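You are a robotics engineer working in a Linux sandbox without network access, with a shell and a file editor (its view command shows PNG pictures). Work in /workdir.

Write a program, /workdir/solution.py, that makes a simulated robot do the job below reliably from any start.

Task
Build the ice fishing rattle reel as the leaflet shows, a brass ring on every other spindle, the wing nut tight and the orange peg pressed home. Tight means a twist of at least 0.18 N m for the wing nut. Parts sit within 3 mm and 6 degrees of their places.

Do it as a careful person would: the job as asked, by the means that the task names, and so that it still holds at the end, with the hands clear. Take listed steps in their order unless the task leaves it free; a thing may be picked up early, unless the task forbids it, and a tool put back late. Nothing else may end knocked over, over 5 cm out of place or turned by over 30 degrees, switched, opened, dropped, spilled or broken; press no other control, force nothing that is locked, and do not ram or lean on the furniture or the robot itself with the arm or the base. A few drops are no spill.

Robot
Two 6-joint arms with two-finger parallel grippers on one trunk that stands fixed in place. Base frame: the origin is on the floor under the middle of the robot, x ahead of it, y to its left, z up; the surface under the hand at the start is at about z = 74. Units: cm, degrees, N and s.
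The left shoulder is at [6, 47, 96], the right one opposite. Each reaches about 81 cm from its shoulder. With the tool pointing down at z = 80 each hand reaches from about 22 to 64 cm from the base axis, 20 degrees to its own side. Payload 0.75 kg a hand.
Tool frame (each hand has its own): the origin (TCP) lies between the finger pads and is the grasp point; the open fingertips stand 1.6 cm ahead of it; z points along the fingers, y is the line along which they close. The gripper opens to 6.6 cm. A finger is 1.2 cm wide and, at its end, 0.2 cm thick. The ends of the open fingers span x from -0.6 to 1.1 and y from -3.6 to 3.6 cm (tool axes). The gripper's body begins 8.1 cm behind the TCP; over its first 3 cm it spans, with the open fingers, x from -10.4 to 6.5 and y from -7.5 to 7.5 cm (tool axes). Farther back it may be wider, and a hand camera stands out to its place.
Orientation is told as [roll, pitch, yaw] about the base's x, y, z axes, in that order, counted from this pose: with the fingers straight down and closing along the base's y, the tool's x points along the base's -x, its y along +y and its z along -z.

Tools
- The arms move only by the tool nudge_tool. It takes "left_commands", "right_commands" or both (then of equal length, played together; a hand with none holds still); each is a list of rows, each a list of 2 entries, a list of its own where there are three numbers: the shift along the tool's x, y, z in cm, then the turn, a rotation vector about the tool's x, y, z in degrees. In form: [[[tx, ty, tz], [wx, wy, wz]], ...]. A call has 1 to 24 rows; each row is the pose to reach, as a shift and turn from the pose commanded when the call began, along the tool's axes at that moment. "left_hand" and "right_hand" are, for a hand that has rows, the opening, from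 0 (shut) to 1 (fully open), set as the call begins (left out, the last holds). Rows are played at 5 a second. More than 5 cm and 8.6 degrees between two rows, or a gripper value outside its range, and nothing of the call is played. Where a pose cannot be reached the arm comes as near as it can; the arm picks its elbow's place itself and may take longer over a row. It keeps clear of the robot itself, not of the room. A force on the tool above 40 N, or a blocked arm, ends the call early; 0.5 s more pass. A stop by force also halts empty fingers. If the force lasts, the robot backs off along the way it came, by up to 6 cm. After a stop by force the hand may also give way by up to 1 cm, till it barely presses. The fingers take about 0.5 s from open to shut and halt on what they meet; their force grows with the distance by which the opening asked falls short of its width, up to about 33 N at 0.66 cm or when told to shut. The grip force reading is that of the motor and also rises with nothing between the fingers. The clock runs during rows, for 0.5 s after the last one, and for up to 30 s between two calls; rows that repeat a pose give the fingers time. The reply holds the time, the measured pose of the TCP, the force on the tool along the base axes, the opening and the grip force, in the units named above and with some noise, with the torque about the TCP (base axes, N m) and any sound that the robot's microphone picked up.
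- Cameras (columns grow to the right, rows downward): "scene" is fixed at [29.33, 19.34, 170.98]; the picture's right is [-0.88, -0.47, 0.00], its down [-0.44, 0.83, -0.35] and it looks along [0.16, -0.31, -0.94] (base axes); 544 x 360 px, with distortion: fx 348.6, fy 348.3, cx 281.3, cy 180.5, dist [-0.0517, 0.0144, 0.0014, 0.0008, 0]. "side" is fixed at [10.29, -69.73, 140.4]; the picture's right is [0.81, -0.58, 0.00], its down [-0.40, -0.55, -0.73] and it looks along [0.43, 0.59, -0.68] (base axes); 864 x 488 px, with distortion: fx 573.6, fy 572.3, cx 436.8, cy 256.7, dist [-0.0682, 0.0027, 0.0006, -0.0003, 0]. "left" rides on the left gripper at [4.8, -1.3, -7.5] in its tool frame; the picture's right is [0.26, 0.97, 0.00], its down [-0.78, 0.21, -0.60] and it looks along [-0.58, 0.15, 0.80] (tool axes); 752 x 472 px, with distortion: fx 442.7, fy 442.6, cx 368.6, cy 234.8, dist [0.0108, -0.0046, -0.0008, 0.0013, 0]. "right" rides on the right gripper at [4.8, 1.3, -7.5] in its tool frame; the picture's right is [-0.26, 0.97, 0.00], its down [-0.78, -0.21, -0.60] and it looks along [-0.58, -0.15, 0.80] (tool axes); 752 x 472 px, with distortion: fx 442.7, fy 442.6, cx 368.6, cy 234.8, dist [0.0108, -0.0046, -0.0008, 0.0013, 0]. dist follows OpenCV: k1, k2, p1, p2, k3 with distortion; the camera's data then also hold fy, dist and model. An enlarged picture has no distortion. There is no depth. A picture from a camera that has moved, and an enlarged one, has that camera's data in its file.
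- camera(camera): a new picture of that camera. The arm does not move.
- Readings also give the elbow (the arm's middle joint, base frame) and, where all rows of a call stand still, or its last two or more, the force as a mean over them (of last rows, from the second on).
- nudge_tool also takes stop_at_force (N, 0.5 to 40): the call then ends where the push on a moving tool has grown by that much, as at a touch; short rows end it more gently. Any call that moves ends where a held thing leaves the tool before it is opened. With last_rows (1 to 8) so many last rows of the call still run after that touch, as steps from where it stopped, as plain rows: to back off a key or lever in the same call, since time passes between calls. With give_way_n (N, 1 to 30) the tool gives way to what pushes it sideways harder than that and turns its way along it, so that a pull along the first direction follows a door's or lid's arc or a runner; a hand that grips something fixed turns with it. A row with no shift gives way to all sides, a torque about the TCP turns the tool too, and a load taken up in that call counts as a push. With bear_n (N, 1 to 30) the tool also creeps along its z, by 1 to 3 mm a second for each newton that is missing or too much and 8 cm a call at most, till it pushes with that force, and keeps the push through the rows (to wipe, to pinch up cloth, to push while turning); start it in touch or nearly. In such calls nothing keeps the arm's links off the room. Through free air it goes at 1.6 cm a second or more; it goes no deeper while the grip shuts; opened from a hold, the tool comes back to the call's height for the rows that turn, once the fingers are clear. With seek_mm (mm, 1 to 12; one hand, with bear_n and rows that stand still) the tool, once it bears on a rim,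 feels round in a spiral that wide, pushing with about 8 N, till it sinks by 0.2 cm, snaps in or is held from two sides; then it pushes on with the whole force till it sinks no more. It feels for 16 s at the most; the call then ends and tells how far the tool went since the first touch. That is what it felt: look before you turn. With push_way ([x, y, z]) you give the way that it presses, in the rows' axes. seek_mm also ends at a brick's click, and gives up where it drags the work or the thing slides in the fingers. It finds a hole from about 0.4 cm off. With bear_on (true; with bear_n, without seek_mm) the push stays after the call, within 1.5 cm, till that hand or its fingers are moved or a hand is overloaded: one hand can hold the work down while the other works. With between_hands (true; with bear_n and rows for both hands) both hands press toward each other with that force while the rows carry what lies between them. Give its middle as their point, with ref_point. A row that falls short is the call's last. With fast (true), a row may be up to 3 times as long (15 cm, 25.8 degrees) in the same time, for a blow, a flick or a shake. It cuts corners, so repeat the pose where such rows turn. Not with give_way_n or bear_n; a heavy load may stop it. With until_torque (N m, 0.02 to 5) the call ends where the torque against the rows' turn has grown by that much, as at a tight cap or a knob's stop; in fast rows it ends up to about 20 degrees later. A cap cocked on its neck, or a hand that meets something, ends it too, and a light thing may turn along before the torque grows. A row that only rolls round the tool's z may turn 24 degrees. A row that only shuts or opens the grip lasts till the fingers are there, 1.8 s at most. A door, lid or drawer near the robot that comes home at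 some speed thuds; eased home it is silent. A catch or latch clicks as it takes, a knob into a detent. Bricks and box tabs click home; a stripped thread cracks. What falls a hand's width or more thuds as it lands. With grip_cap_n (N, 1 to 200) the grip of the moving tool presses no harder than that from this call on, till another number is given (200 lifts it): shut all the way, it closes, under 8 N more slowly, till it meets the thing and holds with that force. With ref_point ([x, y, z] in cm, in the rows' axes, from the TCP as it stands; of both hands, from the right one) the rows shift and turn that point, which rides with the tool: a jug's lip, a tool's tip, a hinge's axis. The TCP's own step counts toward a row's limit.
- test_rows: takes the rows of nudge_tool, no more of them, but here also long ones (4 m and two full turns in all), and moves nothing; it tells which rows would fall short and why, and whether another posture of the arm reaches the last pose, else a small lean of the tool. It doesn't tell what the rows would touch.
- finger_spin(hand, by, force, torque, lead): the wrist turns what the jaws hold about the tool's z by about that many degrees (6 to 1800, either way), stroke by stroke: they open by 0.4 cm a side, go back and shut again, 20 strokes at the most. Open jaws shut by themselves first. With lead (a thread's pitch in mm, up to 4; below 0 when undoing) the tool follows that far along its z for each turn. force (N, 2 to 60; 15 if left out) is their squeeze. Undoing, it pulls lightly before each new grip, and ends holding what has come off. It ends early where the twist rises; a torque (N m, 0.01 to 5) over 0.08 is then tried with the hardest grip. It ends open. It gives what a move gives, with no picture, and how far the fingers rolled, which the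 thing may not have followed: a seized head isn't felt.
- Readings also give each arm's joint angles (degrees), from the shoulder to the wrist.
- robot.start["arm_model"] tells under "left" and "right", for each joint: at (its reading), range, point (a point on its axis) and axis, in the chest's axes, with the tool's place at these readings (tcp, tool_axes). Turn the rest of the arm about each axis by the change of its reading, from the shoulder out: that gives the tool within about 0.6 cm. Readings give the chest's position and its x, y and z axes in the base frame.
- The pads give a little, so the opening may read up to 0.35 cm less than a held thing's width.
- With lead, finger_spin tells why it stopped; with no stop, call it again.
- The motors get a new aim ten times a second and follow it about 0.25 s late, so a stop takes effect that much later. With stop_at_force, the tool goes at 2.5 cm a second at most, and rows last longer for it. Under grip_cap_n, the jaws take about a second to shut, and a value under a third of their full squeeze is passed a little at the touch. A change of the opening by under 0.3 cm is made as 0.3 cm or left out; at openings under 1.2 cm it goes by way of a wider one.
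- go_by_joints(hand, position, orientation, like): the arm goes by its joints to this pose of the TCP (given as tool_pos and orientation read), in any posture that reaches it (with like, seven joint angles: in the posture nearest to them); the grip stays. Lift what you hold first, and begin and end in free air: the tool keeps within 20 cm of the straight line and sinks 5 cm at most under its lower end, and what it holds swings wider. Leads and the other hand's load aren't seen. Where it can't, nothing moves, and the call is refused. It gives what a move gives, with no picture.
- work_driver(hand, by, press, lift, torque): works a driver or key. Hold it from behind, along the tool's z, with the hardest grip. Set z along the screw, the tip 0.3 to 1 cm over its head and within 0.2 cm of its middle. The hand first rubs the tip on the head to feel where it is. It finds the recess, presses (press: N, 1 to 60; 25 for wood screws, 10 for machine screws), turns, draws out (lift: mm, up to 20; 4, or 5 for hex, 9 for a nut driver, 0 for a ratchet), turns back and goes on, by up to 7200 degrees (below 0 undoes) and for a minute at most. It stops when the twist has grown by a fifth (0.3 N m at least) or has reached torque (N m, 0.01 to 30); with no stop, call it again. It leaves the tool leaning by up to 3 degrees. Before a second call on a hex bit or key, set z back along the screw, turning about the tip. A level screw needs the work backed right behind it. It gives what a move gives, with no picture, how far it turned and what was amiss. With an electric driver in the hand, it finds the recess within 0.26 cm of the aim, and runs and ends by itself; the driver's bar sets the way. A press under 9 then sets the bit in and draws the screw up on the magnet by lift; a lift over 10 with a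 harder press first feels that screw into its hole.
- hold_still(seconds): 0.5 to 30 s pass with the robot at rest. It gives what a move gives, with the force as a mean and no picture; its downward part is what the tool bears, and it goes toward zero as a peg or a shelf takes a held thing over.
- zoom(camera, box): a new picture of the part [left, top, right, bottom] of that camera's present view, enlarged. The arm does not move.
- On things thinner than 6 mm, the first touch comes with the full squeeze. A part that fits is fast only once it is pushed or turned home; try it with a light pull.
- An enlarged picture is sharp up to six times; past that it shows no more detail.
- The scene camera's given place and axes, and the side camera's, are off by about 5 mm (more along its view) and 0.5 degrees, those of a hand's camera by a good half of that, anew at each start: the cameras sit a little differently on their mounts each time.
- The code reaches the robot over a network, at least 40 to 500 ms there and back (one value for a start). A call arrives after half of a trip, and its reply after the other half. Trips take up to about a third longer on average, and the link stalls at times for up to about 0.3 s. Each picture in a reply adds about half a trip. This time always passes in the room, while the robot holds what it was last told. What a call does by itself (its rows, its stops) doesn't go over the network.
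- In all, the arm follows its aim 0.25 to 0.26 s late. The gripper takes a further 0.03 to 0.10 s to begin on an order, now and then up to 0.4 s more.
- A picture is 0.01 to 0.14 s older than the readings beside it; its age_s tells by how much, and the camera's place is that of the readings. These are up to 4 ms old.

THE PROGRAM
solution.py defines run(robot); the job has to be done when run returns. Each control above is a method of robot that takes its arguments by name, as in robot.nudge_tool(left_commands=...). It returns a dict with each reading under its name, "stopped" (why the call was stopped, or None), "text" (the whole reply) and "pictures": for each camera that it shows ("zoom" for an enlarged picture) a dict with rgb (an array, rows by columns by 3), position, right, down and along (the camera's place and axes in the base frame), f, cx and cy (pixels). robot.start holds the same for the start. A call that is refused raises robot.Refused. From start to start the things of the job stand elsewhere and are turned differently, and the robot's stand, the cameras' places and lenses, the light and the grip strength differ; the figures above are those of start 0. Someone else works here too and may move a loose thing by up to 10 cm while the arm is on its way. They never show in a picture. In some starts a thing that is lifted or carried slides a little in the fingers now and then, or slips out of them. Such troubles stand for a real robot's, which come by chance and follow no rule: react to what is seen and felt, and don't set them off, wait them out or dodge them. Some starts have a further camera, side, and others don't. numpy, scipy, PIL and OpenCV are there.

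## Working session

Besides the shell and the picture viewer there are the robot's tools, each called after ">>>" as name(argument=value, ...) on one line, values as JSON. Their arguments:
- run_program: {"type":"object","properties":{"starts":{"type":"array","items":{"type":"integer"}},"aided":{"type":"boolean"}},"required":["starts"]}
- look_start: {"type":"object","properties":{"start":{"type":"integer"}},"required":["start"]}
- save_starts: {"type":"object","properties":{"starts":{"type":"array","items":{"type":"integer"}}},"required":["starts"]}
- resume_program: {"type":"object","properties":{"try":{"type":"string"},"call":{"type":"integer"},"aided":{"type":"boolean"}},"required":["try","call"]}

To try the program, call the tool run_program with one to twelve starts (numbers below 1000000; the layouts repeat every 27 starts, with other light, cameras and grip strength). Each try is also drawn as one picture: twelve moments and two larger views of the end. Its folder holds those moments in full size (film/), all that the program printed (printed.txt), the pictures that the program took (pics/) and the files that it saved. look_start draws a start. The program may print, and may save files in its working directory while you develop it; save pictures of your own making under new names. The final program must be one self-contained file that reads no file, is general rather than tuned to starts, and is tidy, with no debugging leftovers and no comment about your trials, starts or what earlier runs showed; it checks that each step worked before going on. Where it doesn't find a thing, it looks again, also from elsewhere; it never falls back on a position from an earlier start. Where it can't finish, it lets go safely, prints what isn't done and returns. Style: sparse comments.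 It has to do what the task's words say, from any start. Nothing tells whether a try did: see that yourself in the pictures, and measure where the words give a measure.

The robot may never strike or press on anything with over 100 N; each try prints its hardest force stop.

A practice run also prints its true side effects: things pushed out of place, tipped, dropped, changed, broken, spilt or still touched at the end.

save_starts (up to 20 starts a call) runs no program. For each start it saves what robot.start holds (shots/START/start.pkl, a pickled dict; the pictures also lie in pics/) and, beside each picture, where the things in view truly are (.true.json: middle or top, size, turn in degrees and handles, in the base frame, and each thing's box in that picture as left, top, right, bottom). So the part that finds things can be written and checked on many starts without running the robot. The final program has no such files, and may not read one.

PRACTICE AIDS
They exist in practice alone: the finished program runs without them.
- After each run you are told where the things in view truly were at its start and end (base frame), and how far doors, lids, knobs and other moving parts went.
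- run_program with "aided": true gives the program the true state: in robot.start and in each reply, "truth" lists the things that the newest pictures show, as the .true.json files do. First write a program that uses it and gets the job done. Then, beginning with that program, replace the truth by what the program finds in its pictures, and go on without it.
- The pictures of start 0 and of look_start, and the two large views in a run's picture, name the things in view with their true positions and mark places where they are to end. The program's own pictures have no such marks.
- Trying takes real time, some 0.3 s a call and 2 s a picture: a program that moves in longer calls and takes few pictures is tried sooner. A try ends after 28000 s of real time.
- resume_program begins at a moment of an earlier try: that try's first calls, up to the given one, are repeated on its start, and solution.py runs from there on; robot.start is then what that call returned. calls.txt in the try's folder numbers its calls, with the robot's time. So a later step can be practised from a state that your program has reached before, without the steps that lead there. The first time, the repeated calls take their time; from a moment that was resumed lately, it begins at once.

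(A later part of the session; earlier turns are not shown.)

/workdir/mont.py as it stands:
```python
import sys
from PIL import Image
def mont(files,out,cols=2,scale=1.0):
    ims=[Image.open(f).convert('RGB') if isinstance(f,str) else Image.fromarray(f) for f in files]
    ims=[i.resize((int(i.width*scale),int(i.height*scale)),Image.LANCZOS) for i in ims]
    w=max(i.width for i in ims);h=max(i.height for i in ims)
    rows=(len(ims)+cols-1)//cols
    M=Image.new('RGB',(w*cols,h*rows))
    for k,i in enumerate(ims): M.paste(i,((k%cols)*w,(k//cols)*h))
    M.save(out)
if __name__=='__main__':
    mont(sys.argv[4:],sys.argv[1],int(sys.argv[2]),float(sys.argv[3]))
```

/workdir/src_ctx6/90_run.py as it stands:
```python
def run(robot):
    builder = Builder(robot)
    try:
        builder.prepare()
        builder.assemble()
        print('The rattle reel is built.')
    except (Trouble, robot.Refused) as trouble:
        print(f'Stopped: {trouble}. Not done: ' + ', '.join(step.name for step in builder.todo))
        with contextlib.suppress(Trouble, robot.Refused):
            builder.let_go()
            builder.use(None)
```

```bash
cd /workdir && cat src/80_job.py src/90_run.py
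```

```text
# ---------------------------------------------------------------- the job

THREAD_START, NUT_SEAT, PITCH = 12.85, 12.1, .125

# The leaflet's steps; the seats are on the reel arm or on its first disc, the cage.
Step = collections.namedtuple('Step', 'name on_cage seats entry drops')
STEPS = [Step('spacer', False, [at_height(2)], 11, [0, 1, 2, 3]),
         Step('disc', False, [at_height(3.2)], 9.8, [.1, .6, 1.2]),
         Step('sleeve', False, [at_height(5.6)], 7.4, [.1, 1, 2]),
         Step('spindle', True, [pose(hole + .1 * UP) for hole in HOLES], .9, [0]),
         Step('ring', True, [pose(hole + UP) for hole in HOLES[::2]], 4.6, [.3, 1, 2, 3]),
         Step('disc', True, [at_height(5.6)], 4.2, [0]),
         Step('washer', False, [at_height(11.2)], 1.8, [.7]),
         Step('collar', False, [at_height(11.6)], 1.4, [.7]),
         Step('wing nut', False, [at_height(THREAD_START)], .15, [0]),
         Step('peg', False, [pose((TAIL, 0, .6))], 1.4, [0])]


class Slot:
    def __init__(self, step, T):
        self.step, self.name, self.T, self.part = step, step.name, T, None


class Keeper(Hunter):
    """Keeps track of what is on the reel, and of the room around it."""

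    def __init__(self, robot):
        super().__init__(robot)
        self.slots = [Slot(step, T) for step in STEPS for T in step.seats]
        self.suspect = None
        self.surveyed = self.calibrated = self.settled = self.audited = False

    def fitted(self, *names):
        return [slot.part for slot in self.slots if slot.part and (slot.name in names or not names)]

    def spare(self):
        """The parts that are in sight and not fitted."""
        return [t for t in self.things if t not in self.fitted() + self.holders and not t.lost()]

    def open_slots(self):
        """Those of the first step that is not done."""
        empty = [slot for slot in self.slots if not slot.part]
        return [slot for slot in empty if slot.step is empty[0].step]

    def seat(self, slot):
        return Seat(self.cage if slot.step.on_cage else self.base, slot.T)

    def seated(self, part, slot):
        T = inv(self.seat(slot).at()) @ part.at()
        return np.linalg.norm(T[:2, 3]) < .35 and T[2, 3] < (1.25 if part.name == 'peg' else .22) and lean(T) < 5 * DEG

    def fill(self, slot, part):
        slot.part = part
        self.cage = self.cage or (part if part.name == 'disc' else None)

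    def vacate(self, part):
        for slot in self.slots:
            slot.part = None if slot.part is part else slot.part

    def seats_for(self, part):
        """The free seats on which a lost part may be."""
        seats = [self.seat(slot) for slot in self.open_slots() if slot.name == part.name]
        if part.name == 'ring' and self.cage:
            seats = [Seat(self.cage, pose(hole + UP)) for hole in HOLES]
        if part.name == 'wing nut' and seats:
            seats += [Seat(self.base, at_height(NUT_SEAT + z)) for z in (.4, 0)]
        seats += [part.home] * bool(part.home)
        return [seat for seat in seats if all(np.linalg.norm(seat.place() - t.place()) > 1 for t in self.parts[part.name])]

    def survey(self):
        """Empties the hand and finds out where everything is."""
        self.let_go()
        self.use(None)
        known = {t: (t.at() @ inv(t.lie), t.lie) for t in self.things if not t.lost()}
        overview = self.take_stock()
        for thing, (T, lie) in known.items():
            missed = thing.lost() and thing.parent is None
            if missed:
                thing.put(None, T, spread(.4, .05, .1, 4 if thing.period or lie is not STANDING else 0), lie)
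            if (missed or thing is self.suspect and np.linalg.norm((thing.at() @ inv(lie) - T)[:3, 3]) < 1) \
                    and not thing.lost() and not self.verify(thing):
                self.give_up_on(thing, overview)
        self.comb(self.holders)
        if self.base.lost():
            raise Trouble('the reel arm is not to be seen')
        if self.base in known and np.abs(offset(known[self.base][0], self.base.at()) * [1, 1, 0, 0, 0, 10]).max() > 1.5:
            self.settled = False
        if self.cage:
            self.cage.loosen(spread(0, 0, .1, 6))
        for part in self.loose():
            if part.lost() and part.last is not None and part not in self.holders:
                self.hunt(part, self.seats_for(part))
        self.comb(self.things)
        for part, slot in itertools.product(self.spare(), self.open_slots()):
            if part.name == slot.name and self.base in part.hosts() and self.seated(part, slot):
                self.fill(slot, part)
        self.surveyed, self.audited, self.suspect = True, False, None

    def give_up_on(self, thing, overview):
        """The thing is lost, unless a fallen disc may be hiding it."""
        if thing not in self.holders or not any(disc.lost() for disc in self.parts['disc']):
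            hosted = thing.parent is not None
            thing.lose()
            self.vacate(thing)
            if hosted:
                self.locate_lost(*overview)

    def calibrate(self):
        """Each arm looks at the reel arm from two sides, which tells how its joints err."""
        for arm in sorted(self.arms, key=lambda arm: arm is self.nearest_arm(self.base.place())):
            for turn, tilt in ((.8, 0), (-.8, 25)):
                if not self.inspect(arm, apply(self.base.at(), [4, 0, 4]), 28, [self.base], turn, tilt * DEG)[0]:
                    raise Trouble('the reel arm is not where it was', self.base)
        self.calibrated = True

    def audit(self):
        """Makes sure, while the cage is open, that every spindle and ring is still in its place."""
        slots = [slot for slot in self.slots if slot.part and slot.name in ('spindle', 'ring')]
        doubts = dict.fromkeys(slots if len(self.fitted('disc')) == 1 else [], 0)
        arm = self.nearest_arm(self.base.place())
        for turn, tilt in ((0, 15), (1.1, 20), (-1.1, 20), (0, -10)):
            if not doubts:
                break
            for slot in doubts:
                slot.part.loosen(spread(.02, .08, 1.5, 0))
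            found = self.inspect(arm, self.cage.place() + 3 * UP, 24, [self.cage] + [s.part for s in doubts], turn, tilt * DEG)
            for slot, seen in zip(list(doubts), found[1:]):
                doubts[slot] += seen or self.shown(arm.first, arm.camera, slot.part) > 1.5
                if seen and self.seated(slot.part, slot):
                    del doubts[slot]
            TRACE('note', '  audit', [(s.name, n) for s, n in doubts.items()], level=1)
        for slot, count in doubts.items():
            if count > 1:
                part, slot.part = slot.part, None
                if self.seated(part, slot):
                    part.lose()
                raise Trouble(f'a {part.name} has left its place')
        self.audited = True

    def strays(self):
        """Loose parts that have come to rest on the reel."""
        return [t for t in self.spare() if t.parent is None and t.raised()
                and gaps(apply(t.at(), t.shape.skin), self.whole(self.base), self.base.at()).min() < .8]

    def clear(self):
        """Takes a fallen part off the reel, and before it any spindle that keeps the fingers from it."""
        stray = max(self.strays(), key=lambda t: t.place()[2] + 9 * (t.name == 'disc'))
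        near = sorted(self.fitted('spindle'), key=lambda t: gaps(apply(t.at(), t.shape.skin), stray.shape, stray.at()).min())
        self.audited = False
        for part in [stray] + near[:3 * (len(self.fitted('disc')) == 1)]:
            try:
                if self.shift(part, self.base.at()):
                    return
            finally:
                if self.base not in part.hosts():
                    self.vacate(part)
        raise Trouble(f'the fallen {stray.name} cannot be reached', stray)

    def outlook(self, part, site):
        """Gives the cost of using a part from where a double of it lies, once the reel stands at the site."""
        scene = dict(but=[part, self.base, *self.fitted()], more=[(FINISHED, site)])
        if part.name == 'peg':
            return prospects(self, part, Target(site @ STEPS[-1].seats[0], entry=STEPS[-1].entry), **scene)
        return functools.partial(easiest_pick, self, **scene)

    def choose_site(self):
        """Where to build the reel: what cannot be moved stays within reach, and an arm can bring the peg."""
        spare, peg = [t for t in self.spare() if self.base not in t.hosts()], self.parts['peg'][0]
        stuck = functools.cache(lambda t: t.parent is not None or easiest_pick(self, t, spare) == np.inf)
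        movable = [t for t in spare if not stuck(t)]
        but = [self.base, *self.fitted(), *spare]
        ease = functools.cache(lambda t, *arms: easiest_pick(self, t, but, arms=arms or None))
        best, tried = (np.inf, self.base.at()), []
        for cost, site in sites(self):
            if cost + 1 > best[0] or len(tried) > 80:
                break
            if any(np.linalg.norm(offset(site, other) * [1, 1, 0, 0, 0, 9]) < 2 for other in tried):
                continue
            tried.append(site)
            more = [(FINISHED, site)]
            if peg in spare:
                puts = easiest_puts(self, peg, Target(site @ STEPS[-1].seats[0], entry=STEPS[-1].entry), but, more)
                cost += min(put + min(ease(peg, arm) / 2, DETOUR) for arm, put in puts.items())
            for t in spare:
                if cost < best[0] and stuck(t) and ease(t) < np.inf and gaps(t.place(), FINISHED, site) < 14:
                    cost += .8 * over(easiest_pick(self, t, but, more), ease(t))
            if cost < best[0] and (self.stands_at(site) or plan(self, self.base, Target(site, period=2 * np.pi), movable).arm):
                best = cost, site
        TRACE('note', 'SITE', best[1][:2, 3], round(yaw_of(best[1]) / DEG), 'from', self.base.place()[:2], round(yaw_of(self.base.at()) / DEG), 'cost %.1f' % best[0], 'tried', len(tried))
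        return best[1], movable

    def stands_at(self, site):
        return np.abs(offset(site, self.base.at())).max() < .05

    def settle_reel(self):
        site, movable = self.choose_site()
        stays = self.stands_at(site)
        for part in movable:
            gap = gaps(apply(part.at(), part.shape.skin), FINISHED, site).min()
            if gap < 12:
                outlook = self.outlook(part, site)
                if gap < 1.2 and not stays or outlook(part) > easiest_pick(self, part) + 3 + DETOUR * (part.name == 'peg'):
                    self.shift(part, site, lambda double: min(outlook(double), 30))
        if not stays:
            way = plan(self, self.base, Target(site, period=2 * np.pi))
            others = [apply(t.at(), t.shape.skin) for t in self.things if self.base not in t.hosts()]
            if not way.arm or gaps(np.vstack(others), BOARD, site).min() < .6:
                raise Trouble('the reel arm cannot be moved')
            self.carry_reel(site, way)
            self.jostle()
            if not self.verify(self.base):
                raise Trouble('the reel arm is not where it was put', self.base)
        self.settled, self.audited = True, False


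class Builder(Keeper):
    def __init__(self, robot):
        super().__init__(robot)
        self.tight = self.home = False

    def next_task(self):
        for due, task in ((not self.surveyed, self.survey), (not self.calibrated, self.calibrate),
                          (self.strays(), self.clear), (not self.settled and not self.tight, self.settle_reel),
                          (not self.audited, self.audit), (self.fitted('wing nut') and not self.tight, self.screw_down),
                          (self.open_slots(), self.mount), (not self.home, self.push_home)):
            if due:
                return task

    def undone(self):
        left = collections.Counter(slot.name for slot in self.slots if not slot.part)
        return ([f'{name} ({count} to fit)' for name, count in left.items()]
                + ['tightening the wing nut'] * (not self.tight) + ['pressing the peg home'] * (not self.home))

    def build(self):
        for arm in self.arms:
            self.find_fingers(arm, arm.first)
            self.park(arm)
        self.work()

    def work(self):
        best, patience = -1, 0
        while task := self.next_task():
            if len(self.fitted()) + self.tight > best:
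                best, patience = len(self.fitted()) + self.tight, 30
            if patience <= 0:
                raise Trouble('too many attempts have failed')
            patience -= 1
            try:
                TRACE('check', self, task)
                task()
            except Trouble as trouble:
                print(f'{trouble}; looking again')
                self.surveyed, self.suspect = False, trouble.suspect or self.suspect
                for arm in self.arms:
                    self.belief.loosen(arm.slots, arm.DOUBT * .1)
        self.use(None)

    def marks(self, slot):
        """The things by which a seat is found."""
        discs, spindles, place = self.fitted('disc'), self.fitted('spindle'), self.seat(slot).place()
        return {'ring': discs + [t for t in spindles if np.linalg.norm((t.place() - place)[:2]) < 1],
                'disc': discs + [self.base] + spindles, 'peg': [self.base]}.get(slot.name, discs[-1:] + [self.base])

    def choose(self):
        """The plan, the part, its slot and the target to go on with."""
        slots = self.open_slots()
        step, parts = slots[0].step, [t for t in self.spare() if t.name == slots[0].name]
        if not parts:
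            raise Trouble(f'no {step.name} is to be seen')
        arm = self.nearest_arm(parts[0].place())
        parts.sort(key=lambda t: np.linalg.norm(t.place() - (arm.shoulder if t.parent is self.rack else self.base.place())))
        slots.sort(key=lambda slot: -np.linalg.norm(self.seat(slot).place() - arm.shoulder))
        ways = [(part, part.lie @ flip, slot) for part in parts[:3] for slot in slots[:2]
                for flip in part.shape.flips[:1 + part.lying()]]
        best = None
        for part, part.lie, slot in ways:
            target = Target(self.seat(slot).at(), STANDING, part.period if step.on_cage else 0, step.entry, step.drops)
            way = plan(self, part, target)
            if not best or way.cost < best[0].cost:
                best = way, part, slot, target, part.lie
                TRACE('keep')
            if way.cost < 3:
                break
        TRACE('kept')
        way, part, slot, target, part.lie = best
        return way, part, slot, target

    def mount(self):
        """Puts the next part on."""
        way, part, slot, target = self.choose()
        if way.cost > DETOUR and self.shift(part, self.base.at(), prospects(self, part, target), way.cost - 2):
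            return
        if not way.arm:
            self.settled = False
            raise Trouble(f'there is no way to put the {part.name} on', part)
        arm, step, marks = way.arm, slot.step, self.marks(slot)
        seat = Seat(self.seat(slot).parent, slot.T @ pose(R=rz(way.turn)))
        TRACE('note', 'MOUNT', LOG['plan'], level=1)
        self.use(arm)
        shoulder = arm.shoulder * [1, -1, 1]
        if part.name == 'disc' and np.linalg.norm(part.place() - shoulder) > np.linalg.norm(seat.place() - shoulder):
            self.post(seat.place() + step.entry * UP)
        self.pick(part, way)
        if part.name == 'wing nut':
            self.start_nut(arm, seat, marks)
        else:
            self.enter(arm, seat, step.entry, min(step.entry - way.drop + .05, .85), marks)
        if part.name == 'peg':
            self.press(arm, 14)
        elif step.entry - way.drop > 1:
            self.slide_down(arm, seat, step, way.drop)
        self.release(arm, seat.parent, seat.T, spread(.04, .3, 1.5, 3 if part.period else 0))
        self.jostle()
        self.dismiss()
        height = self.confirm(arm, part, slot)
        self.fill(slot, part)
        self.home = part.name == 'peg' and arm.snapped and height < .25
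        self.audited = all(slot.name != 'disc' for slot in self.open_slots())

    def slide_down(self, arm, seat, step, height):
        """Lowers a part that has entered; the second disc is rocked if it does not take the spindles at once."""
        if step.entry - height > 2.5:
            self.lower(arm, seat, height + 1.4, .8, free=False)
        for turn in (0, 4, -4, 0):
            short = self.lower(arm, Seat(seat, pose(R=rz(turn * DEG))), height, .4, free=False)[2]
            if short < .27 or not (step.name == 'disc' and step.on_cage):
                return
        raise Trouble('the disc does not go onto the spindles')

    def confirm(self, arm, part, slot):
        """Sees that the part is down on its seat, and gives how high over it."""
        seat, seen = self.seat(slot), False
        for turn, tilt in ((0, 20), (.9, 30), (-.9, 30)):
            if self.inspect(arm, seat.place() + UP, 20, [part, *self.marks(slot)], turn, tilt * DEG)[0]:
                height = offset(seat.at(), part.at())[2]
                TRACE('note', '  seated', part.name, offset(seat.at(), part.at())[:3], round(lean(inv(seat.at()) @ part.at()) / DEG, 1), level=1)
                seen = height > -.25
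                if seen and self.seated(part, slot):
                    return height
                part.loosen(spread(.03, .2, 1.5, 0))
        if not seen:
            part.lose()
            self.vacate(part)
        raise Trouble(f'the {part.name} is not down on its seat', part)

    def start_nut(self, arm, seat, marks):
        """Sets the nut on the axle's tip so lightly that the thread takes it."""
        for _ in range(5):
            self.hover(arm, seat, .15, marks)
            bias = self.line_up(arm, seat, .7)
            self.lower(arm, seat, -.2, .3, bias, free=False)
            self.jostle()
            self.look_in_hand(arm, marks)
            miss = arm.load.place() - seat.place()
            TRACE('note', '  nut start', miss, level=1)
            if np.linalg.norm(miss[:2]) < .1 and miss[2] < .15:
                seat.T = upright(0, 0, THREAD_START, yaw_of(inv(self.base.at()) @ arm.load.at()))
                return
            self.lower(arm, seat, 1.6, .5, free=False)
        raise Trouble('the wing nut did not take the thread')

    def press(self, arm, most):
        """Pushes down, harder and harder, till something snaps home."""
        arm.snapped, q = False, arm.aimed()
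        for force in np.arange(3, most + 1, 1.5):
            stopped = arm.play([q + arm.springs(-force * UP)] * 3)
            TRACE('note', '  press', force, arm.reply[arm.side + '_wrist_force'][2], arm.snapped, level=1)
            if stopped or arm.snapped or arm.reply[arm.side + '_wrist_force'][2] > 35:
                break
        if not stopped:
            arm.play([q + arm.springs(-force / 2 * UP)] * 2)

    def push_home(self):
        """Presses on the peg's head with the shut fingers."""
        slot = self.slots[-1]
        peg, head = slot.part, apply(slot.part.at(), PEG.high * UP)
        arm = self.nearest_arm(head)
        around, radial = Obstacles(self, head, [peg]), bearing(head - arm.shoulder)
        attitudes = [(facing(radial + a, t), abs(np.sin(t))) for t in TILTS for a in np.arange(-6, 7) * SPIN]
        pushes = [pose(head + .5 * slant * UP - R @ FINGERTIP, R) for R, slant in attitudes]
        push = inv(peg.at()) @ min(pushes, key=lambda T: strain(arm, T, aloft(T)) + around.cost(T, 0) + 9 * (1 + T[2, 2]))
        self.use(arm)
        self.travel(arm, backed(peg.at() @ push, 5), opening=FULL_OPENING / 2)
        if not self.see(arm, peg, self.base)[0]:
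            raise Trouble('the peg is not where it was', peg)
        T = peg.at() @ push
        arm.glide(shifted(T, 1.2 * UP), .8, opening=0)
        arm.glide(shifted(T, -.2 * UP), .4, free=False)
        self.press(arm, 24)
        arm.glide(shifted(T, 3 * UP), .8, free=False)
        peg.loosen(spread(.02, .4, 1, 0))
        self.jostle()
        self.home = self.confirm(arm, peg, slot) < .25

    def watch_nut(self, arm, nut):
        """Gives the nut's height on the axle."""
        disc = self.fitted('disc')[-1]
        self.base.loosen(spread(.25, 0, 0, 2))
        self.cage.loosen(spread(0, 0, .1, 6))
        nut.loosen(spread(.02, .12, 1, 10))
        if not (np.linalg.norm(arm.tip() - nut.place()) < 3 and all(self.see(arm, nut, disc))):
            if not any(all(self.inspect(arm, nut.place(), 18, [nut, disc], turn)) for turn in (0, .9)):
                nut.loosen(spread(0, .2, 0, 60))
                raise Trouble('the wing nut is not where it was', nut)
        TRACE('note', '  nut at', nut.local()[:3, 3], 'base', self.base.place()[:2], level=1)
        return nut.local()[2, 3]

    def grip_nut(self, arm, nut, bias, force):
        """Takes the nut from above between its wings and leans on it, so that the reel cannot turn along."""
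        goal = apply(self.base.at(), (nut.local()[2, 3] + .35) * UP)
        for _ in range(4):
            q = arm.joints(pose(goal + bias + 1.6 * UP, facing(yaw_of(nut.at()), 0)))
            q[5] = wrap(q[5] + 75 * DEG, np.pi) - 75 * DEG
            above = shifted(arm.at(q), UP)
            if np.linalg.norm(arm.tip() - goal) > 2.5:
                self.travel(arm, shifted(above, 2 * UP), opening=5.6)
            high = arm.joints(above)
            arm.follow([np.r_[high[:5], arm.q[5]], high] + arm.line(above, arm.at(q), .4), opening=5.6)
            miss = apply(arm.at(), 1.6 * UP) - goal
            bias -= .5 * miss
            TRACE('note', '    land', miss, level=1.2)
            if abs(miss[2]) < .3 and np.linalg.norm(miss[:2]) < .35:
                break
        q, push = arm.aimed(), arm.springs(-force * UP)
        arm.play([q] * 4 + [q + push / 2, q + push], 0)
        if not 1.25 < arm.width < 1.85:
            nut.loosen(spread(0, .2, 0, 60))
            raise Trouble('the fingers did not close on the wing nut', nut)
        return push

    def tighten(self, arm):
        """Turns in small steps till the wrist reads a safe margin over the twist that is asked for."""
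        twists = [0.] * 7
        while arm.q[5] < 140 * DEG and len(twists) < 44:
            if arm.roll((6 if twists[-1] < .25 else 4) * DEG, 2 * DEG):
                return False
            twists.append(arm.reply[arm.side + '_ft_torque'][2])
            if twists[-1] > .46 or min(twists[-2:]) > .36 or min(twists[-7:]) > .28:
                TRACE('note', '  tight', twists[7:], level=1)
                return True
        TRACE('note', '  not tight', twists[7:], level=1)
        return False

    def screw_down(self):
        nut = self.fitted('wing nut')[0]
        arm, bias, seated = self.nearest_arm(nut.place()), np.zeros(3), False
        if np.linalg.norm((nut.place() - arm.shoulder)[:2]) > 57.5:
            raise Trouble('the reel stands too far away for turning the nut')
        self.use(arm)
        for stroke in range(30):
            if stroke % 3 == 0 or seated:
                seated &= self.watch_nut(arm, nut) < NUT_SEAT + .25
            push, start = self.grip_nut(arm, nut, bias, 10 if seated else 8), arm.q[5]
            tight = seated and self.tighten(arm)
            if seated:
                arm.roll(-2 * DEG, 2 * DEG)
            else:
                seated = bool(arm.roll(100 * DEG - start, 12 * DEG, until_torque=.14))
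            turn = arm.q[5] - start
            TRACE('note', '  stroke', stroke, round(turn / DEG), arm.width, arm.reply[arm.side + '_ft_torque'][2], seated, level=1.2)
            height = max(NUT_SEAT, nut.local()[2, 3] - PITCH * turn / (2 * np.pi))
            nut.put(self.base, upright(0, 0, height, yaw_of(nut.local()) - turn + 25 * DEG * seated),
                    spread(.02, .1, 1, 20 if seated else 6))
            if arm.aim is not None:
                arm.play([arm.aimed() - push / 2, arm.aimed() - push])
            if seated or stroke % 3 == 2:
                arm.grip(5.6, rows=2)
            if tight and self.watch_nut(arm, nut) < NUT_SEAT + .2:
                self.tight = True
                return self.find_tail()
        raise Trouble('the wing nut did not come tight')

    def find_tail(self):
        """The reel may have turned along with the nut."""
        for thing in (self.base, self.cage, *self.fitted('wing nut')):
            thing.loosen(spread(0, 0, 0, 20))
        for turn in (.6, -.6):
            tail = apply(self.base.at(), [11, 0, 2])
            if not self.inspect(self.nearest_arm(tail), tail, 28, [self.base], turn, 0)[0]:
                raise Trouble('the reel has turned', self.base)
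            TRACE('note', '  tail', round(yaw_of(self.base.at()) / DEG, 1), round(self.belief.P[self.base.slots[5], self.base.slots[5]] ** .5 / DEG, 2), level=1)


def run(robot):
    builder = Builder(robot)
    try:
        builder.build()
        print('The rattle reel is built.')
    except Exception as trouble:
        TRACE('crash', trouble)
        print(f'Stopped: {trouble}. Not done: ' + ', '.join(builder.undone()) + '.')
            builder.let_go()
            builder.use(None)
```

```bash
cd /workdir && cat dev.py exp.py mk.sh lg.sh ed.py
```

```text
# ---- dev hooks
import pickle, time, os, sys, json, glob
np.set_printoptions(precision=2, suppress=True, linewidth=200)
LOG = {'move': [], 'seen': [], 'n': 0, 'verbose': 1.2, 'save': 1}
def draw(pic, shape, T, im=None, cover=None, col=(0, 255, 255)):
    im = pic.rgb.copy() if im is None else im
    P, D = pic.outline(shape, T, cover or Group())
    for u, v in np.round(pic.pixel(apply(T, P))).astype(int): im[v:v + 2, u:u + 2] = col
    return im
def TRACE(kind, *a, **k):
    if kind == 'move':
        arm, q0, path, aim, way, free, stopped = a
        LOG['move'].append(dict(side=arm.side, t=arm.reply['t'], q0=q0, goal=path[-1], n=len(path), aim=aim, way=way, free=free, q=arm.q, trim=arm.trim.copy()))
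        if LOG['verbose'] > 1.5: print('   move', arm.side, arm.reply['t'], len(path), 'short', (path[-1] - arm.q) / DEG, 'miss', apply(arm.at(path[-1]), FINGERTIP) - apply(arm.at(), FINGERTIP))
    elif kind == 'sight':
        thing, pic, camera, cover, ok, found, shape = a
        cands = LOG.pop('cands', [])
        share, odd, miss = next(((c[1], c[2], c[3]) for c in cands if found and c[0] is found[1]), (0, 0, np.zeros(6)))
        T = found[1] if ok else inv(camera.at()) @ thing.at()
        arm = camera.parent if isinstance(camera.parent, Arm) else getattr(camera.parent, 'parent', None) if isinstance(camera, Frame) else None
        hand = isinstance(arm, Arm)
        if hand and not hasattr(pic, 'n'):
            LOG['n'] += 1; pic.n = LOG['n']; pic.im = pic.rgb.copy()
        if not ok or share < .65 or odd > 12: LOG['odd'] = True
        if LOG['verbose'] and thing.name != 'fingers' and (not ok or share < .62 or odd > 15 or LOG['verbose'] > 1.2): print(f'  [{getattr(pic, "n", "-")}] {"seen" if ok else "MISS"} {thing.name} share {share:.2f} odd {odd:.1f}', *([miss[:3], miss[3:] / DEG] if ok else []))
        if LOG['save'] and hand:
            draw(pic, shape, T, pic.im, cover, (0, 255, 255) if ok else (255, 0, 0))
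            cv2.putText(pic.im, str(pic.n), (5, 22), 0, .7, (255, 255, 0), 2)
            cv2.imwrite(f'{LOG.get("dir", ".")}/see{pic.n:03d}.jpg', pic.im[..., ::-1], [cv2.IMWRITE_JPEG_QUALITY, 85])
        if ok and hand:
            LOG['seen'].append(dict(n=pic.n, side=arm.side, q=arm.q, name=thing.name, slot=thing.slots[0], T=T, info=found[2], held=thing.parent is arm, mount=arm.mount, miss=miss, share=share, odd=odd))
    elif kind == 'cand':
        LOG['cands'] = LOG.get('cands', [])[-8:] + [(a[2], a[4], a[5], a[6])]
        if LOG['verbose'] > 2: print('     cand', a[0].name, a[4:], a[2][:3, 3])
    elif kind == 'planned':
        t, p = a
        LOG['plan'] = f'{t.name} ({t.place()[0]:.0f},{t.place()[1]:.0f}) ' + (f'{p.arm.side[0]} tilt {np.arccos(-p.hold.T[2, 2]) / DEG * np.sign(-p.hold.T[2, 0] or 1):.0f} w {p.hold.width:.1f}+{p.hold.room} hc {p.hold.cost:.1f} drop {p.drop} cost {p.cost:.1f}' if p.arm else 'NONE')
        if LOG['verbose'] > 1.3: print('PLAN', LOG['plan'])
    elif kind == 'check':
        if LOG['save']:
            b = a[0]; n = b.robot.n
            open(f'ck_{n}.pkl', 'wb').write(freeze((n, LOG['n'], b)))
            print(f'== call {n} t {LOG.get("t", 0):.0f} pic {LOG["n"]}', a[1].__name__, *[s.name for s in b.open_slots()[:a[1].__name__ == 'mount']])
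    elif kind == 'crash':
        import traceback
        if not isinstance(a[0], Trouble): print('CRASH', traceback.format_exc()[-900:])
    elif kind == 'leads':
        part, pic, camera, mask, found = a
        LOG['n'] += 1
        print(f'  [{LOG["n"]}] leads', part.name, *[f'{s:.2f} {T[:3, 3]} {lean(T) / DEG:.0f}' for s, T in found[:3]])
        if LOG['save']:
            im = pic.rgb.copy(); im[mask > 0] = im[mask > 0] * .75
            for (s, T), col in list(zip(found, [(0, 255, 0), (255, 255, 0), (255, 0, 255)]))[::-1]: draw(pic, part.shape, inv(camera) @ T, im, None, col)
            cv2.putText(im, str(LOG['n']), (5, 22), 0, .7, (255, 255, 0), 2)
            cv2.imwrite(f'{LOG.get("dir", ".")}/see{LOG["n"]:03d}.jpg', im[..., ::-1], [cv2.IMWRITE_JPEG_QUALITY, 85])
    elif kind == 'keep': LOG['kept'] = LOG['plan']
    elif kind == 'kept': LOG['plan'] = LOG.pop('kept', None)
    elif kind == 'reply':
        r = a[0].reply; heard = [l.strip() for l in r['text'].split('\n') if 'heard' in l or 'short' in l]
        LOG['t'] = r['t']
        if heard or (r['stopped'] and 'torque grew' not in r['stopped']): print('   t', r['t'], *heard, (r['stopped'] or '')[:110])
    elif kind == 'stock':
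        LOG['stock'] = LOG.get('stock', 0) + 1
        if LOG['save']:
            draw_all(*a, f'over{LOG["stock"]}.jpg'); v = a[1]
            pickle.dump(dict(png=cv2.imencode('.png', v.rgb)[1], T=v.T, f=v.f, centre=v.centre), open(f'over{LOG["stock"]}.pkl', 'wb'))
        print('STOCK lost:', [t.name for t in a[0].things if t.lost()])
    elif kind == 'note' and LOG['verbose'] >= k.get('level', 0):
        print(*a)
def truth(n):
    names = {}
    for f in glob.glob(f'/workdir/shots/{n}/pics/*.true.json'):
        for t in json.load(open(f))['things']: names[(t['name'], tuple(t['centre']))] = t
    return list(names.values())
def draw_all(b, pic, cam, name):
    im = pic.rgb.copy(); back = inv(cam.at())
    for t in b.things:
        if not t.lost():
            P, D = pic.outline(t.shape, back @ t.at(), Group())
            for u, v in np.round(pic.pixel(apply(back @ t.at(), P))).astype(int): im[v, u] = (0, 255, 255)
            if t.parent is None: cv2.putText(im, t.name, tuple((pic.pixel(apply(back, t.place())) + 12).astype(int).tolist()), 0, .7, (255, 255, 0), 2)
    for u, v in np.round(pic.pixel(apply(back @ b.leaflet.at(), LEAFLET.points))).astype(int):
        if u >= 0 and v >= 0: im[v:v + 3, u:u + 3] = (255, 0, 255)
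    if name: cv2.imwrite(name, im[..., ::-1])
    return im
class Counting:
    def __init__(s, robot, n=0): s.r, s.start, s.Refused, s.n = robot, robot.start, robot.Refused, n
    def __getattr__(s, name):
        f = getattr(s.r, name)
        def g(**k):
            s.n += 1
            return f(**k)
        return g
import io
def freeze(obj):
    class P(pickle.Pickler):
        def persistent_id(s, o):
            if isinstance(o, (Counting, Fake)): return ('robot', 0)
            if isinstance(o, type) and globals().get(o.__name__) is o: return ('g', o.__name__)
            if isinstance(o, Kind) and o.name in KINDS: return ('kind', o.name)
            if isinstance(o, Picture): return ('pic', cv2.imencode('.png', o.rgb)[1].tobytes(), o.f, o.centre, o.dist, o.T)
            if isinstance(o, (Lathe, Block, Group)):
                for k, v in globals().items():
                    if v is o: return ('g', k)
    f = io.BytesIO(); P(f).dump(obj)
    return f.getvalue()
class Fake:
    def __init__(s, start=None): s.start = start
def thaw(data, robot=None):
    class U(pickle.Unpickler):
        def persistent_load(s, p):
            if p[0] == 'pic':
                T = p[5]
                return Picture(dict(rgb=cv2.imdecode(np.frombuffer(p[1], 'u1'), 1), f=p[2][0], fy=p[2][1], cx=p[3][0], cy=p[3][1], dist=p[4], position=T[:3, 3], right=T[:3, 0], down=T[:3, 1], along=T[:3, 2]))
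            return (robot or Fake()) if p[0] == 'robot' else globals()[p[1]] if p[0] == 'g' else KINDS[p[1]]
    return U(io.BytesIO(data)).load()
def checkpoint(obj, robot, name):
    open(f'ck_{name}.pkl', 'wb').write(freeze((robot.n, LOG['n'], obj)))
    print('CK', name, robot.n)
def restore(path, robot):
    robot.n, LOG['n'], obj = thaw(open(path, 'rb').read(), robot)
    return obj
plain_read = Bench.read
def read_and_keep(self, picture, camera, things):
    firsts = [a.first for a in self.arms]; replies = [a.reply for a in self.arms]
    for a in self.arms: a.first = None; a.reply = {k: v for k, v in a.reply.items() if k != 'pictures'}
    data = freeze((self, picture, camera, things)) if LOG['save'] else None
    for a, f, r in zip(self.arms, firsts, replies): a.first, a.reply = f, r
    LOG['odd'] = False
    out = plain_read(self, picture, camera, things)
    if data and (LOG['odd'] or LOG['save'] > 1): open(f'pre{picture.n:03d}.pkl', 'wb').write(data)
    return out
Bench.read = read_and_keep
final_run = run
def run(robot):
    import traceback
    log = open('log.txt', 'w'); out = sys.stdout; brief = []
    class Tee:
        def write(s, x): log.write(x); log.flush(); brief.append(x)
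        def flush(s): pass
    sys.stdout = Tee(); robot = Counting(robot)
    try:
        RESUME(robot) if 'RESUME' in globals() else final_run(robot)
    except Exception:
        print('CRASH', traceback.format_exc()[-900:])
    finally:
        sys.stdout = out
    pickle.dump({k: LOG[k] for k in ('move', 'seen')}, open('LOG.pkl', 'wb'))
    text = ''.join(brief); lines = text.split('\n')
    keep = [l for l in lines if any(w in l for w in ('looking again', 'Stopped', 'built', 'thud', 'crack', 'tight', 'TRUE'))]
    print('\n'.join(l[:LOG.get("wide",150)] for l in keep[-LOG.get('keep',8):]), text[text.index('CRASH'):] if 'CRASH' in text else '', f't {LOG.get("t", 0):.0f} calls {robot.n} pics {LOG["n"]}')
#!/bin/bash
cd /workdir; cat src/[0-9]*.py dev.py ${1:-exp.py} > solution.py; python -m py_compile solution.py && echo ok
#!/bin/bash
# lg.sh run start [from] [to]
grep -v "^  lower\|^  land\|^    land\|gripped\|stroke" runs/$1_start$2/log.txt | sed -n "/${3:-.}/,\$p" | head -${4:-60} | cut -c1-${5:-150}
def sub(path, old, new, cnt=1):
    path='/workdir/src/'+path if '/' not in path else path
    s=open(path).read()
    assert s.count(old)>=1, (path, old)
    assert cnt!=1 or s.count(old)==1, ('several', path, old)
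    open(path,'w').write(s.replace(old,new))
def between(path, a, b, new):
    path='/workdir/src/'+path if '/' not in path else path
    s=open(path).read()
    assert s.count(a)==1, (path,a,s.count(a))
    i=s.index(a); j=s.index(b,i+1) if b else len(s)
    open(path,'w').write(s[:i]+new+s[j:])
```

```bash
cd /workdir && grep -n "left the tool" runs/048_start3*/log.txt | head; sed -n '/screw_down/,$p' runs/048_start311/log.txt | grep -v "^    land\|^  lower" | head -75 | cut -c1-200
```

```text
runs/048_start314/log.txt:180:   t 563.2 stopped in row 1 (right hand): the held thing left the tool; the commanded pose is now the measured one
== call 278 t 666 pic 61 screw_down
  nut at [ 0.03 -0.01 12.89] base [38.79 -4.9 ]
  stroke 0 84 1.58 0.01 False
  stroke 1 180 1.57 0.05 False
  stroke 2 180 1.6 0.03 False
  nut at [ 0.01 -0.02 12.79] base [38.79 -4.85]
  stroke 3 180 1.53 0.01 False
  stroke 4 180 1.53 0.06 False
  stroke 5 180 1.53 0.04 False
  nut at [ 0.   -0.01 12.6 ] base [38.81 -4.85]
  stroke 6 180 1.53 0.04 False
  stroke 7 181 1.57 0.0 False
  stroke 8 180 1.54 0.06 False
  nut at [-0.   -0.03 12.39] base [38.93 -4.88]
  stroke 9 181 1.54 0.04 False
  stroke 10 180 1.58 0.04 False
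  stroke 11 180 1.57 0.03 False
  nut at [-0.    0.02 12.19] base [38.98 -4.8 ]
  stroke 12 155 1.54 -0.12 True
  nut at [ 0.    0.   12.15] base [38.96 -4.88]
  tight [0.08, 0.01, 0.16, 0.23, 0.22, 0.23, 0.2, 0.29, 0.27, 0.33, 0.31, 0.35, 0.35, 0.38, 0.45]
  stroke 13 73 1.6 0.22 True
  nut at [ 0.    0.   12.12] base [38.88 -4.9 ]
  [69] MISS reel arm share 0.20 odd 9.0
  [69] MISS reel arm share 0.38 odd 3.8
the reel has turned; looking again
== call 367 t 872 pic 69 survey
STOCK lost: []
  [70] MISS reel arm share 0.44 odd 0.0
  [70] MISS reel arm share 0.44 odd 0.1
  [71] MISS reel arm share 0.39 odd 0.1
  [71] MISS reel arm share 0.43 odd 0.1
the reel arm is not to be seen; looking again
== call 408 t 1009 pic 71 survey
STOCK lost: []
== call 419 t 1025 pic 71 audit
== call 419 t 1025 pic 71 mount peg
MOUNT peg (38,-14) r tilt 54 w 1.6+1.4 hc 0.6 drop 0 cost 3.1
  land [ 0.09 -0.03 -0.09]
  gripped peg 1.46 [-0.1  -0.1  -0.01]
  doubt peg 0.206 [np.False_]
  [74] MISS reel arm share 0.30 odd 22.0
  doubt far 0.202
   t 1083.9 right hand out of reach, approached as far as the arm can: row 7 (row 7: joint 2 at its end (1 is at the shoulder); short by 0.4 cm and 0.0 degrees) 
   t 1086.1 right hand out of reach, approached as far as the arm can: row 1 (row 1: joint 2 at its end (1 is at the shoulder); short by 1.0 cm and 1.0 degrees) 
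  enter peg 0 1.9
    feel [-0.19  0.53  1.01]
    feel [-0.18  0.34  0.99]
   t 1092.9 right hand out of reach, approached as far as the arm can: row 1 (row 1: joint 2 at its end (1 is at the shoulder); short by 0.4 cm and 0.0 degrees) 
   t 1095.0 right hand out of reach, approached as far as the arm can: row 1 (row 1: joint 2 at its end (1 is at the shoulder); short by 1.0 cm and 1.0 degrees) 
    feel [-0.13 -0.18  1.83]
   t 1097.2 right hand out of reach, approached as far as the arm can: row 1 (row 1: joint 2 at its end (1 is at the shoulder); short by 1.0 cm and 1.0 degrees) 
    feel [0.21 0.08 0.83]
    feel [-0.22  0.47  0.91]
  doubt peg 0.368 [np.False_]
  doubt far 0.176
  enter peg 1 0.99
    feel [-0.24  0.45  1.02]
    feel [-0.24  0.09  1.01]
    feel [-0.04 -0.57  1.  ]
    feel [-0.   -0.18  1.  ]
    feel [-0.16  0.5   1.  ]
  doubt peg 0.339 [np.False_]
  doubt far 0.156
  enter peg 2 1.01
    feel [-0.32  0.42  1.02]
    feel [-0.32 -0.09  1.01]
    feel [-0.12 -0.71  0.98]
    feel [-0.06 -0.23  1.01]
    feel [-0.25  0.52  1.01]
  doubt peg 0.333 [np.False_]
  doubt far 0.146
  enter peg 3 0.56
  press 3.0 9.8 False
  press 4.5 13.0 False
```

```bash
cd /workdir && for s in 310 312; do sed -n '/screw_down/,$p' runs/048_start$s/log.txt | grep -v "^    land\|^  lower" | head -32 | cut -c1-220; done
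```

```text
== call 261 t 531 pic 58 screw_down
  nut at [-0.01 -0.01 12.87] base [ 40.64 -10.53]
  stroke 0 184 1.59 0.03 False
  stroke 1 179 1.57 0.06 False
  stroke 2 181 1.57 0.03 False
  nut at [-0.01  0.   12.74] base [ 40.7  -10.56]
  stroke 3 181 1.54 0.02 False
  stroke 4 180 1.57 0.05 False
  stroke 5 180 1.56 0.03 False
  nut at [-0.   -0.   12.55] base [ 40.74 -10.58]
  stroke 6 182 1.57 0.11 False
  stroke 7 180 1.51 0.04 False
  stroke 8 180 1.57 0.05 False
  nut at [ 0.04  0.01 12.37] base [ 40.83 -10.54]
  stroke 9 180 1.56 0.03 False
  stroke 10 180 1.57 0.04 False
  stroke 11 180 1.56 0.09 False
  nut at [ 0.03  0.01 12.2 ] base [ 40.88 -10.53]
  stroke 12 58 1.54 -0.2 True
  nut at [ 0.02  0.   12.08] base [ 40.89 -10.49]
  tight [0.08, 0.13, 0.21, 0.21, 0.23, 0.27, 0.26, 0.23, 0.13, 0.19, 0.29, 0.32, 0.38, 0.37]
  stroke 13 71 1.63 0.19 True
  nut at [ 0.01  0.02 12.09] base [ 40.91 -10.54]
  tail -166.2 0.31
  tail -166.2 0.27
== call 350 t 706 pic 67 mount peg
MOUNT peg (23,-23) r tilt 54 w 1.6+1.4 hc 0.0 drop 0 cost 2.2
  land [ 0.01 -0.12 -0.06]
  gripped peg 1.45 [-0.05  0.11 -0.05]
  doubt peg 0.152 [np.False_]
  doubt far 0.128
  enter peg 0 0.18
== call 268 t 582 pic 61 screw_down
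  nut at [-0.02 -0.02 12.88] base [41.21 -6.4 ]
  stroke 0 177 1.54 0.01 False
  stroke 1 180 1.57 0.02 False
  stroke 2 181 1.59 0.01 False
  nut at [ 0.01 -0.01 12.69] base [41.17 -6.46]
  stroke 3 179 1.56 0.04 False
  stroke 4 180 1.6 0.07 False
  stroke 5 180 1.56 0.01 False
  nut at [-0.   -0.   12.51] base [41.1  -6.52]
  stroke 6 182 1.57 0.05 False
  stroke 7 180 1.57 0.0 False
  stroke 8 180 1.63 0.02 False
  nut at [ 0.01 -0.01 12.33] base [41.  -6.6]
  stroke 9 180 1.54 -0.01 False
  stroke 10 179 1.6 0.04 False
  stroke 11 180 1.54 0.11 False
  nut at [ 0.03 -0.01 12.16] base [40.94 -6.61]
  stroke 12 67 1.53 -0.16 True
  nut at [ 0.01 -0.   12.08] base [40.88 -6.63]
  tight [0.09, 0.09, 0.08, 0.1, 0.08, 0.12, 0.1, 0.11, 0.14, 0.12, 0.12, 0.14, 0.13, 0.13, 0.19, 0.18, 0.16, 0.18, 0.2, 0.19, 0.23, 0.19, 0.25, 0.23, 0.25, 0.29, 0.68]
  stroke 13 152 1.6 0.53 True
  nut at [ 0.03 -0.01 12.15] base [40.84 -6.72]
  tail -141.2 0.33
  tail -141.2 0.29
== call 371 t 789 pic 70 mount peg
MOUNT peg (68,-21) r tilt -46 w 1.6+1.4 hc 0.0 drop 0 cost 2.2
  land [ 0.07 -0.05  0.13]
  gripped peg 1.45 [ 0.14 -0.09  0.01]
  doubt peg 0.046 [np.True_]
  enter peg 0 0.44
  press 3.0 13.0 False
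```

```bash
cd /workdir && ls runs/048_start311 | tr '\n' ' ' | cut -c1-1500; echo; ls runs/048_start311/film; python mont.py v/a.jpg 4 .5 runs/048_start311/see06[0-9].jpg runs/048_start311/see07[01].jpg
```

```text
LOG.pkl calls.txt ck_109.pkl ck_121.pkl ck_13.pkl ck_133.pkl ck_146.pkl ck_158.pkl ck_170.pkl ck_183.pkl ck_197.pkl ck_212.pkl ck_214.pkl ck_22.pkl ck_232.pkl ck_247.pkl ck_261.pkl ck_278.pkl ck_367.pkl ck_39.pkl ck_4.pkl ck_408.pkl ck_419.pkl ck_487.pkl ck_506.pkl ck_527.pkl ck_56.pkl ck_76.pkl ck_92.pkl film film.png log.txt over1.jpg over1.pkl over2.jpg over2.pkl over3.jpg over3.pkl pics pre009.pkl pre011.pkl pre012.pkl pre015.pkl pre016.pkl pre018.pkl pre019.pkl pre022.pkl pre024.pkl pre025.pkl pre028.pkl pre031.pkl pre033.pkl pre034.pkl pre036.pkl pre037.pkl pre043.pkl pre050.pkl pre051.pkl pre053.pkl pre054.pkl pre056.pkl pre057.pkl pre059.pkl pre069.pkl pre070.pkl pre071.pkl pre074.pkl printed.txt see001.jpg see002.jpg see003.jpg see004.jpg see005.jpg see006.jpg see007.jpg see008.jpg see009.jpg see010.jpg see011.jpg see012.jpg see013.jpg see014.jpg see015.jpg see016.jpg see017.jpg see018.jpg see019.jpg see020.jpg see021.jpg see022.jpg see023.jpg see024.jpg see025.jpg see026.jpg see027.jpg see028.jpg see029.jpg see030.jpg see031.jpg see032.jpg see033.jpg see034.jpg see035.jpg see036.jpg see037.jpg see038.jpg see039.jpg see040.jpg see041.jpg see042.jpg see043.jpg see044.jpg see045.jpg see046.jpg see047.jpg see048.jpg see049.jpg see050.jpg see051.jpg see052.jpg see053.jpg see054.jpg see055.jpg see056.jpg see057.jpg see058.jpg see059.jpg see060.jpg see061.jpg see062.jpg see063.jpg see064.jpg see065.jpg see066.jpg see067.jpg see068.jpg see069.jpg see070.jpg see071.jpg see07

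00_0s.png
01_54s.png
02_101s.png
03_152s.png
04_216s.png
05_306s.png
06_482s.png
07_672s.png
08_881s.png
09_991s.png
10_1137s.png
11_1288s.png
```

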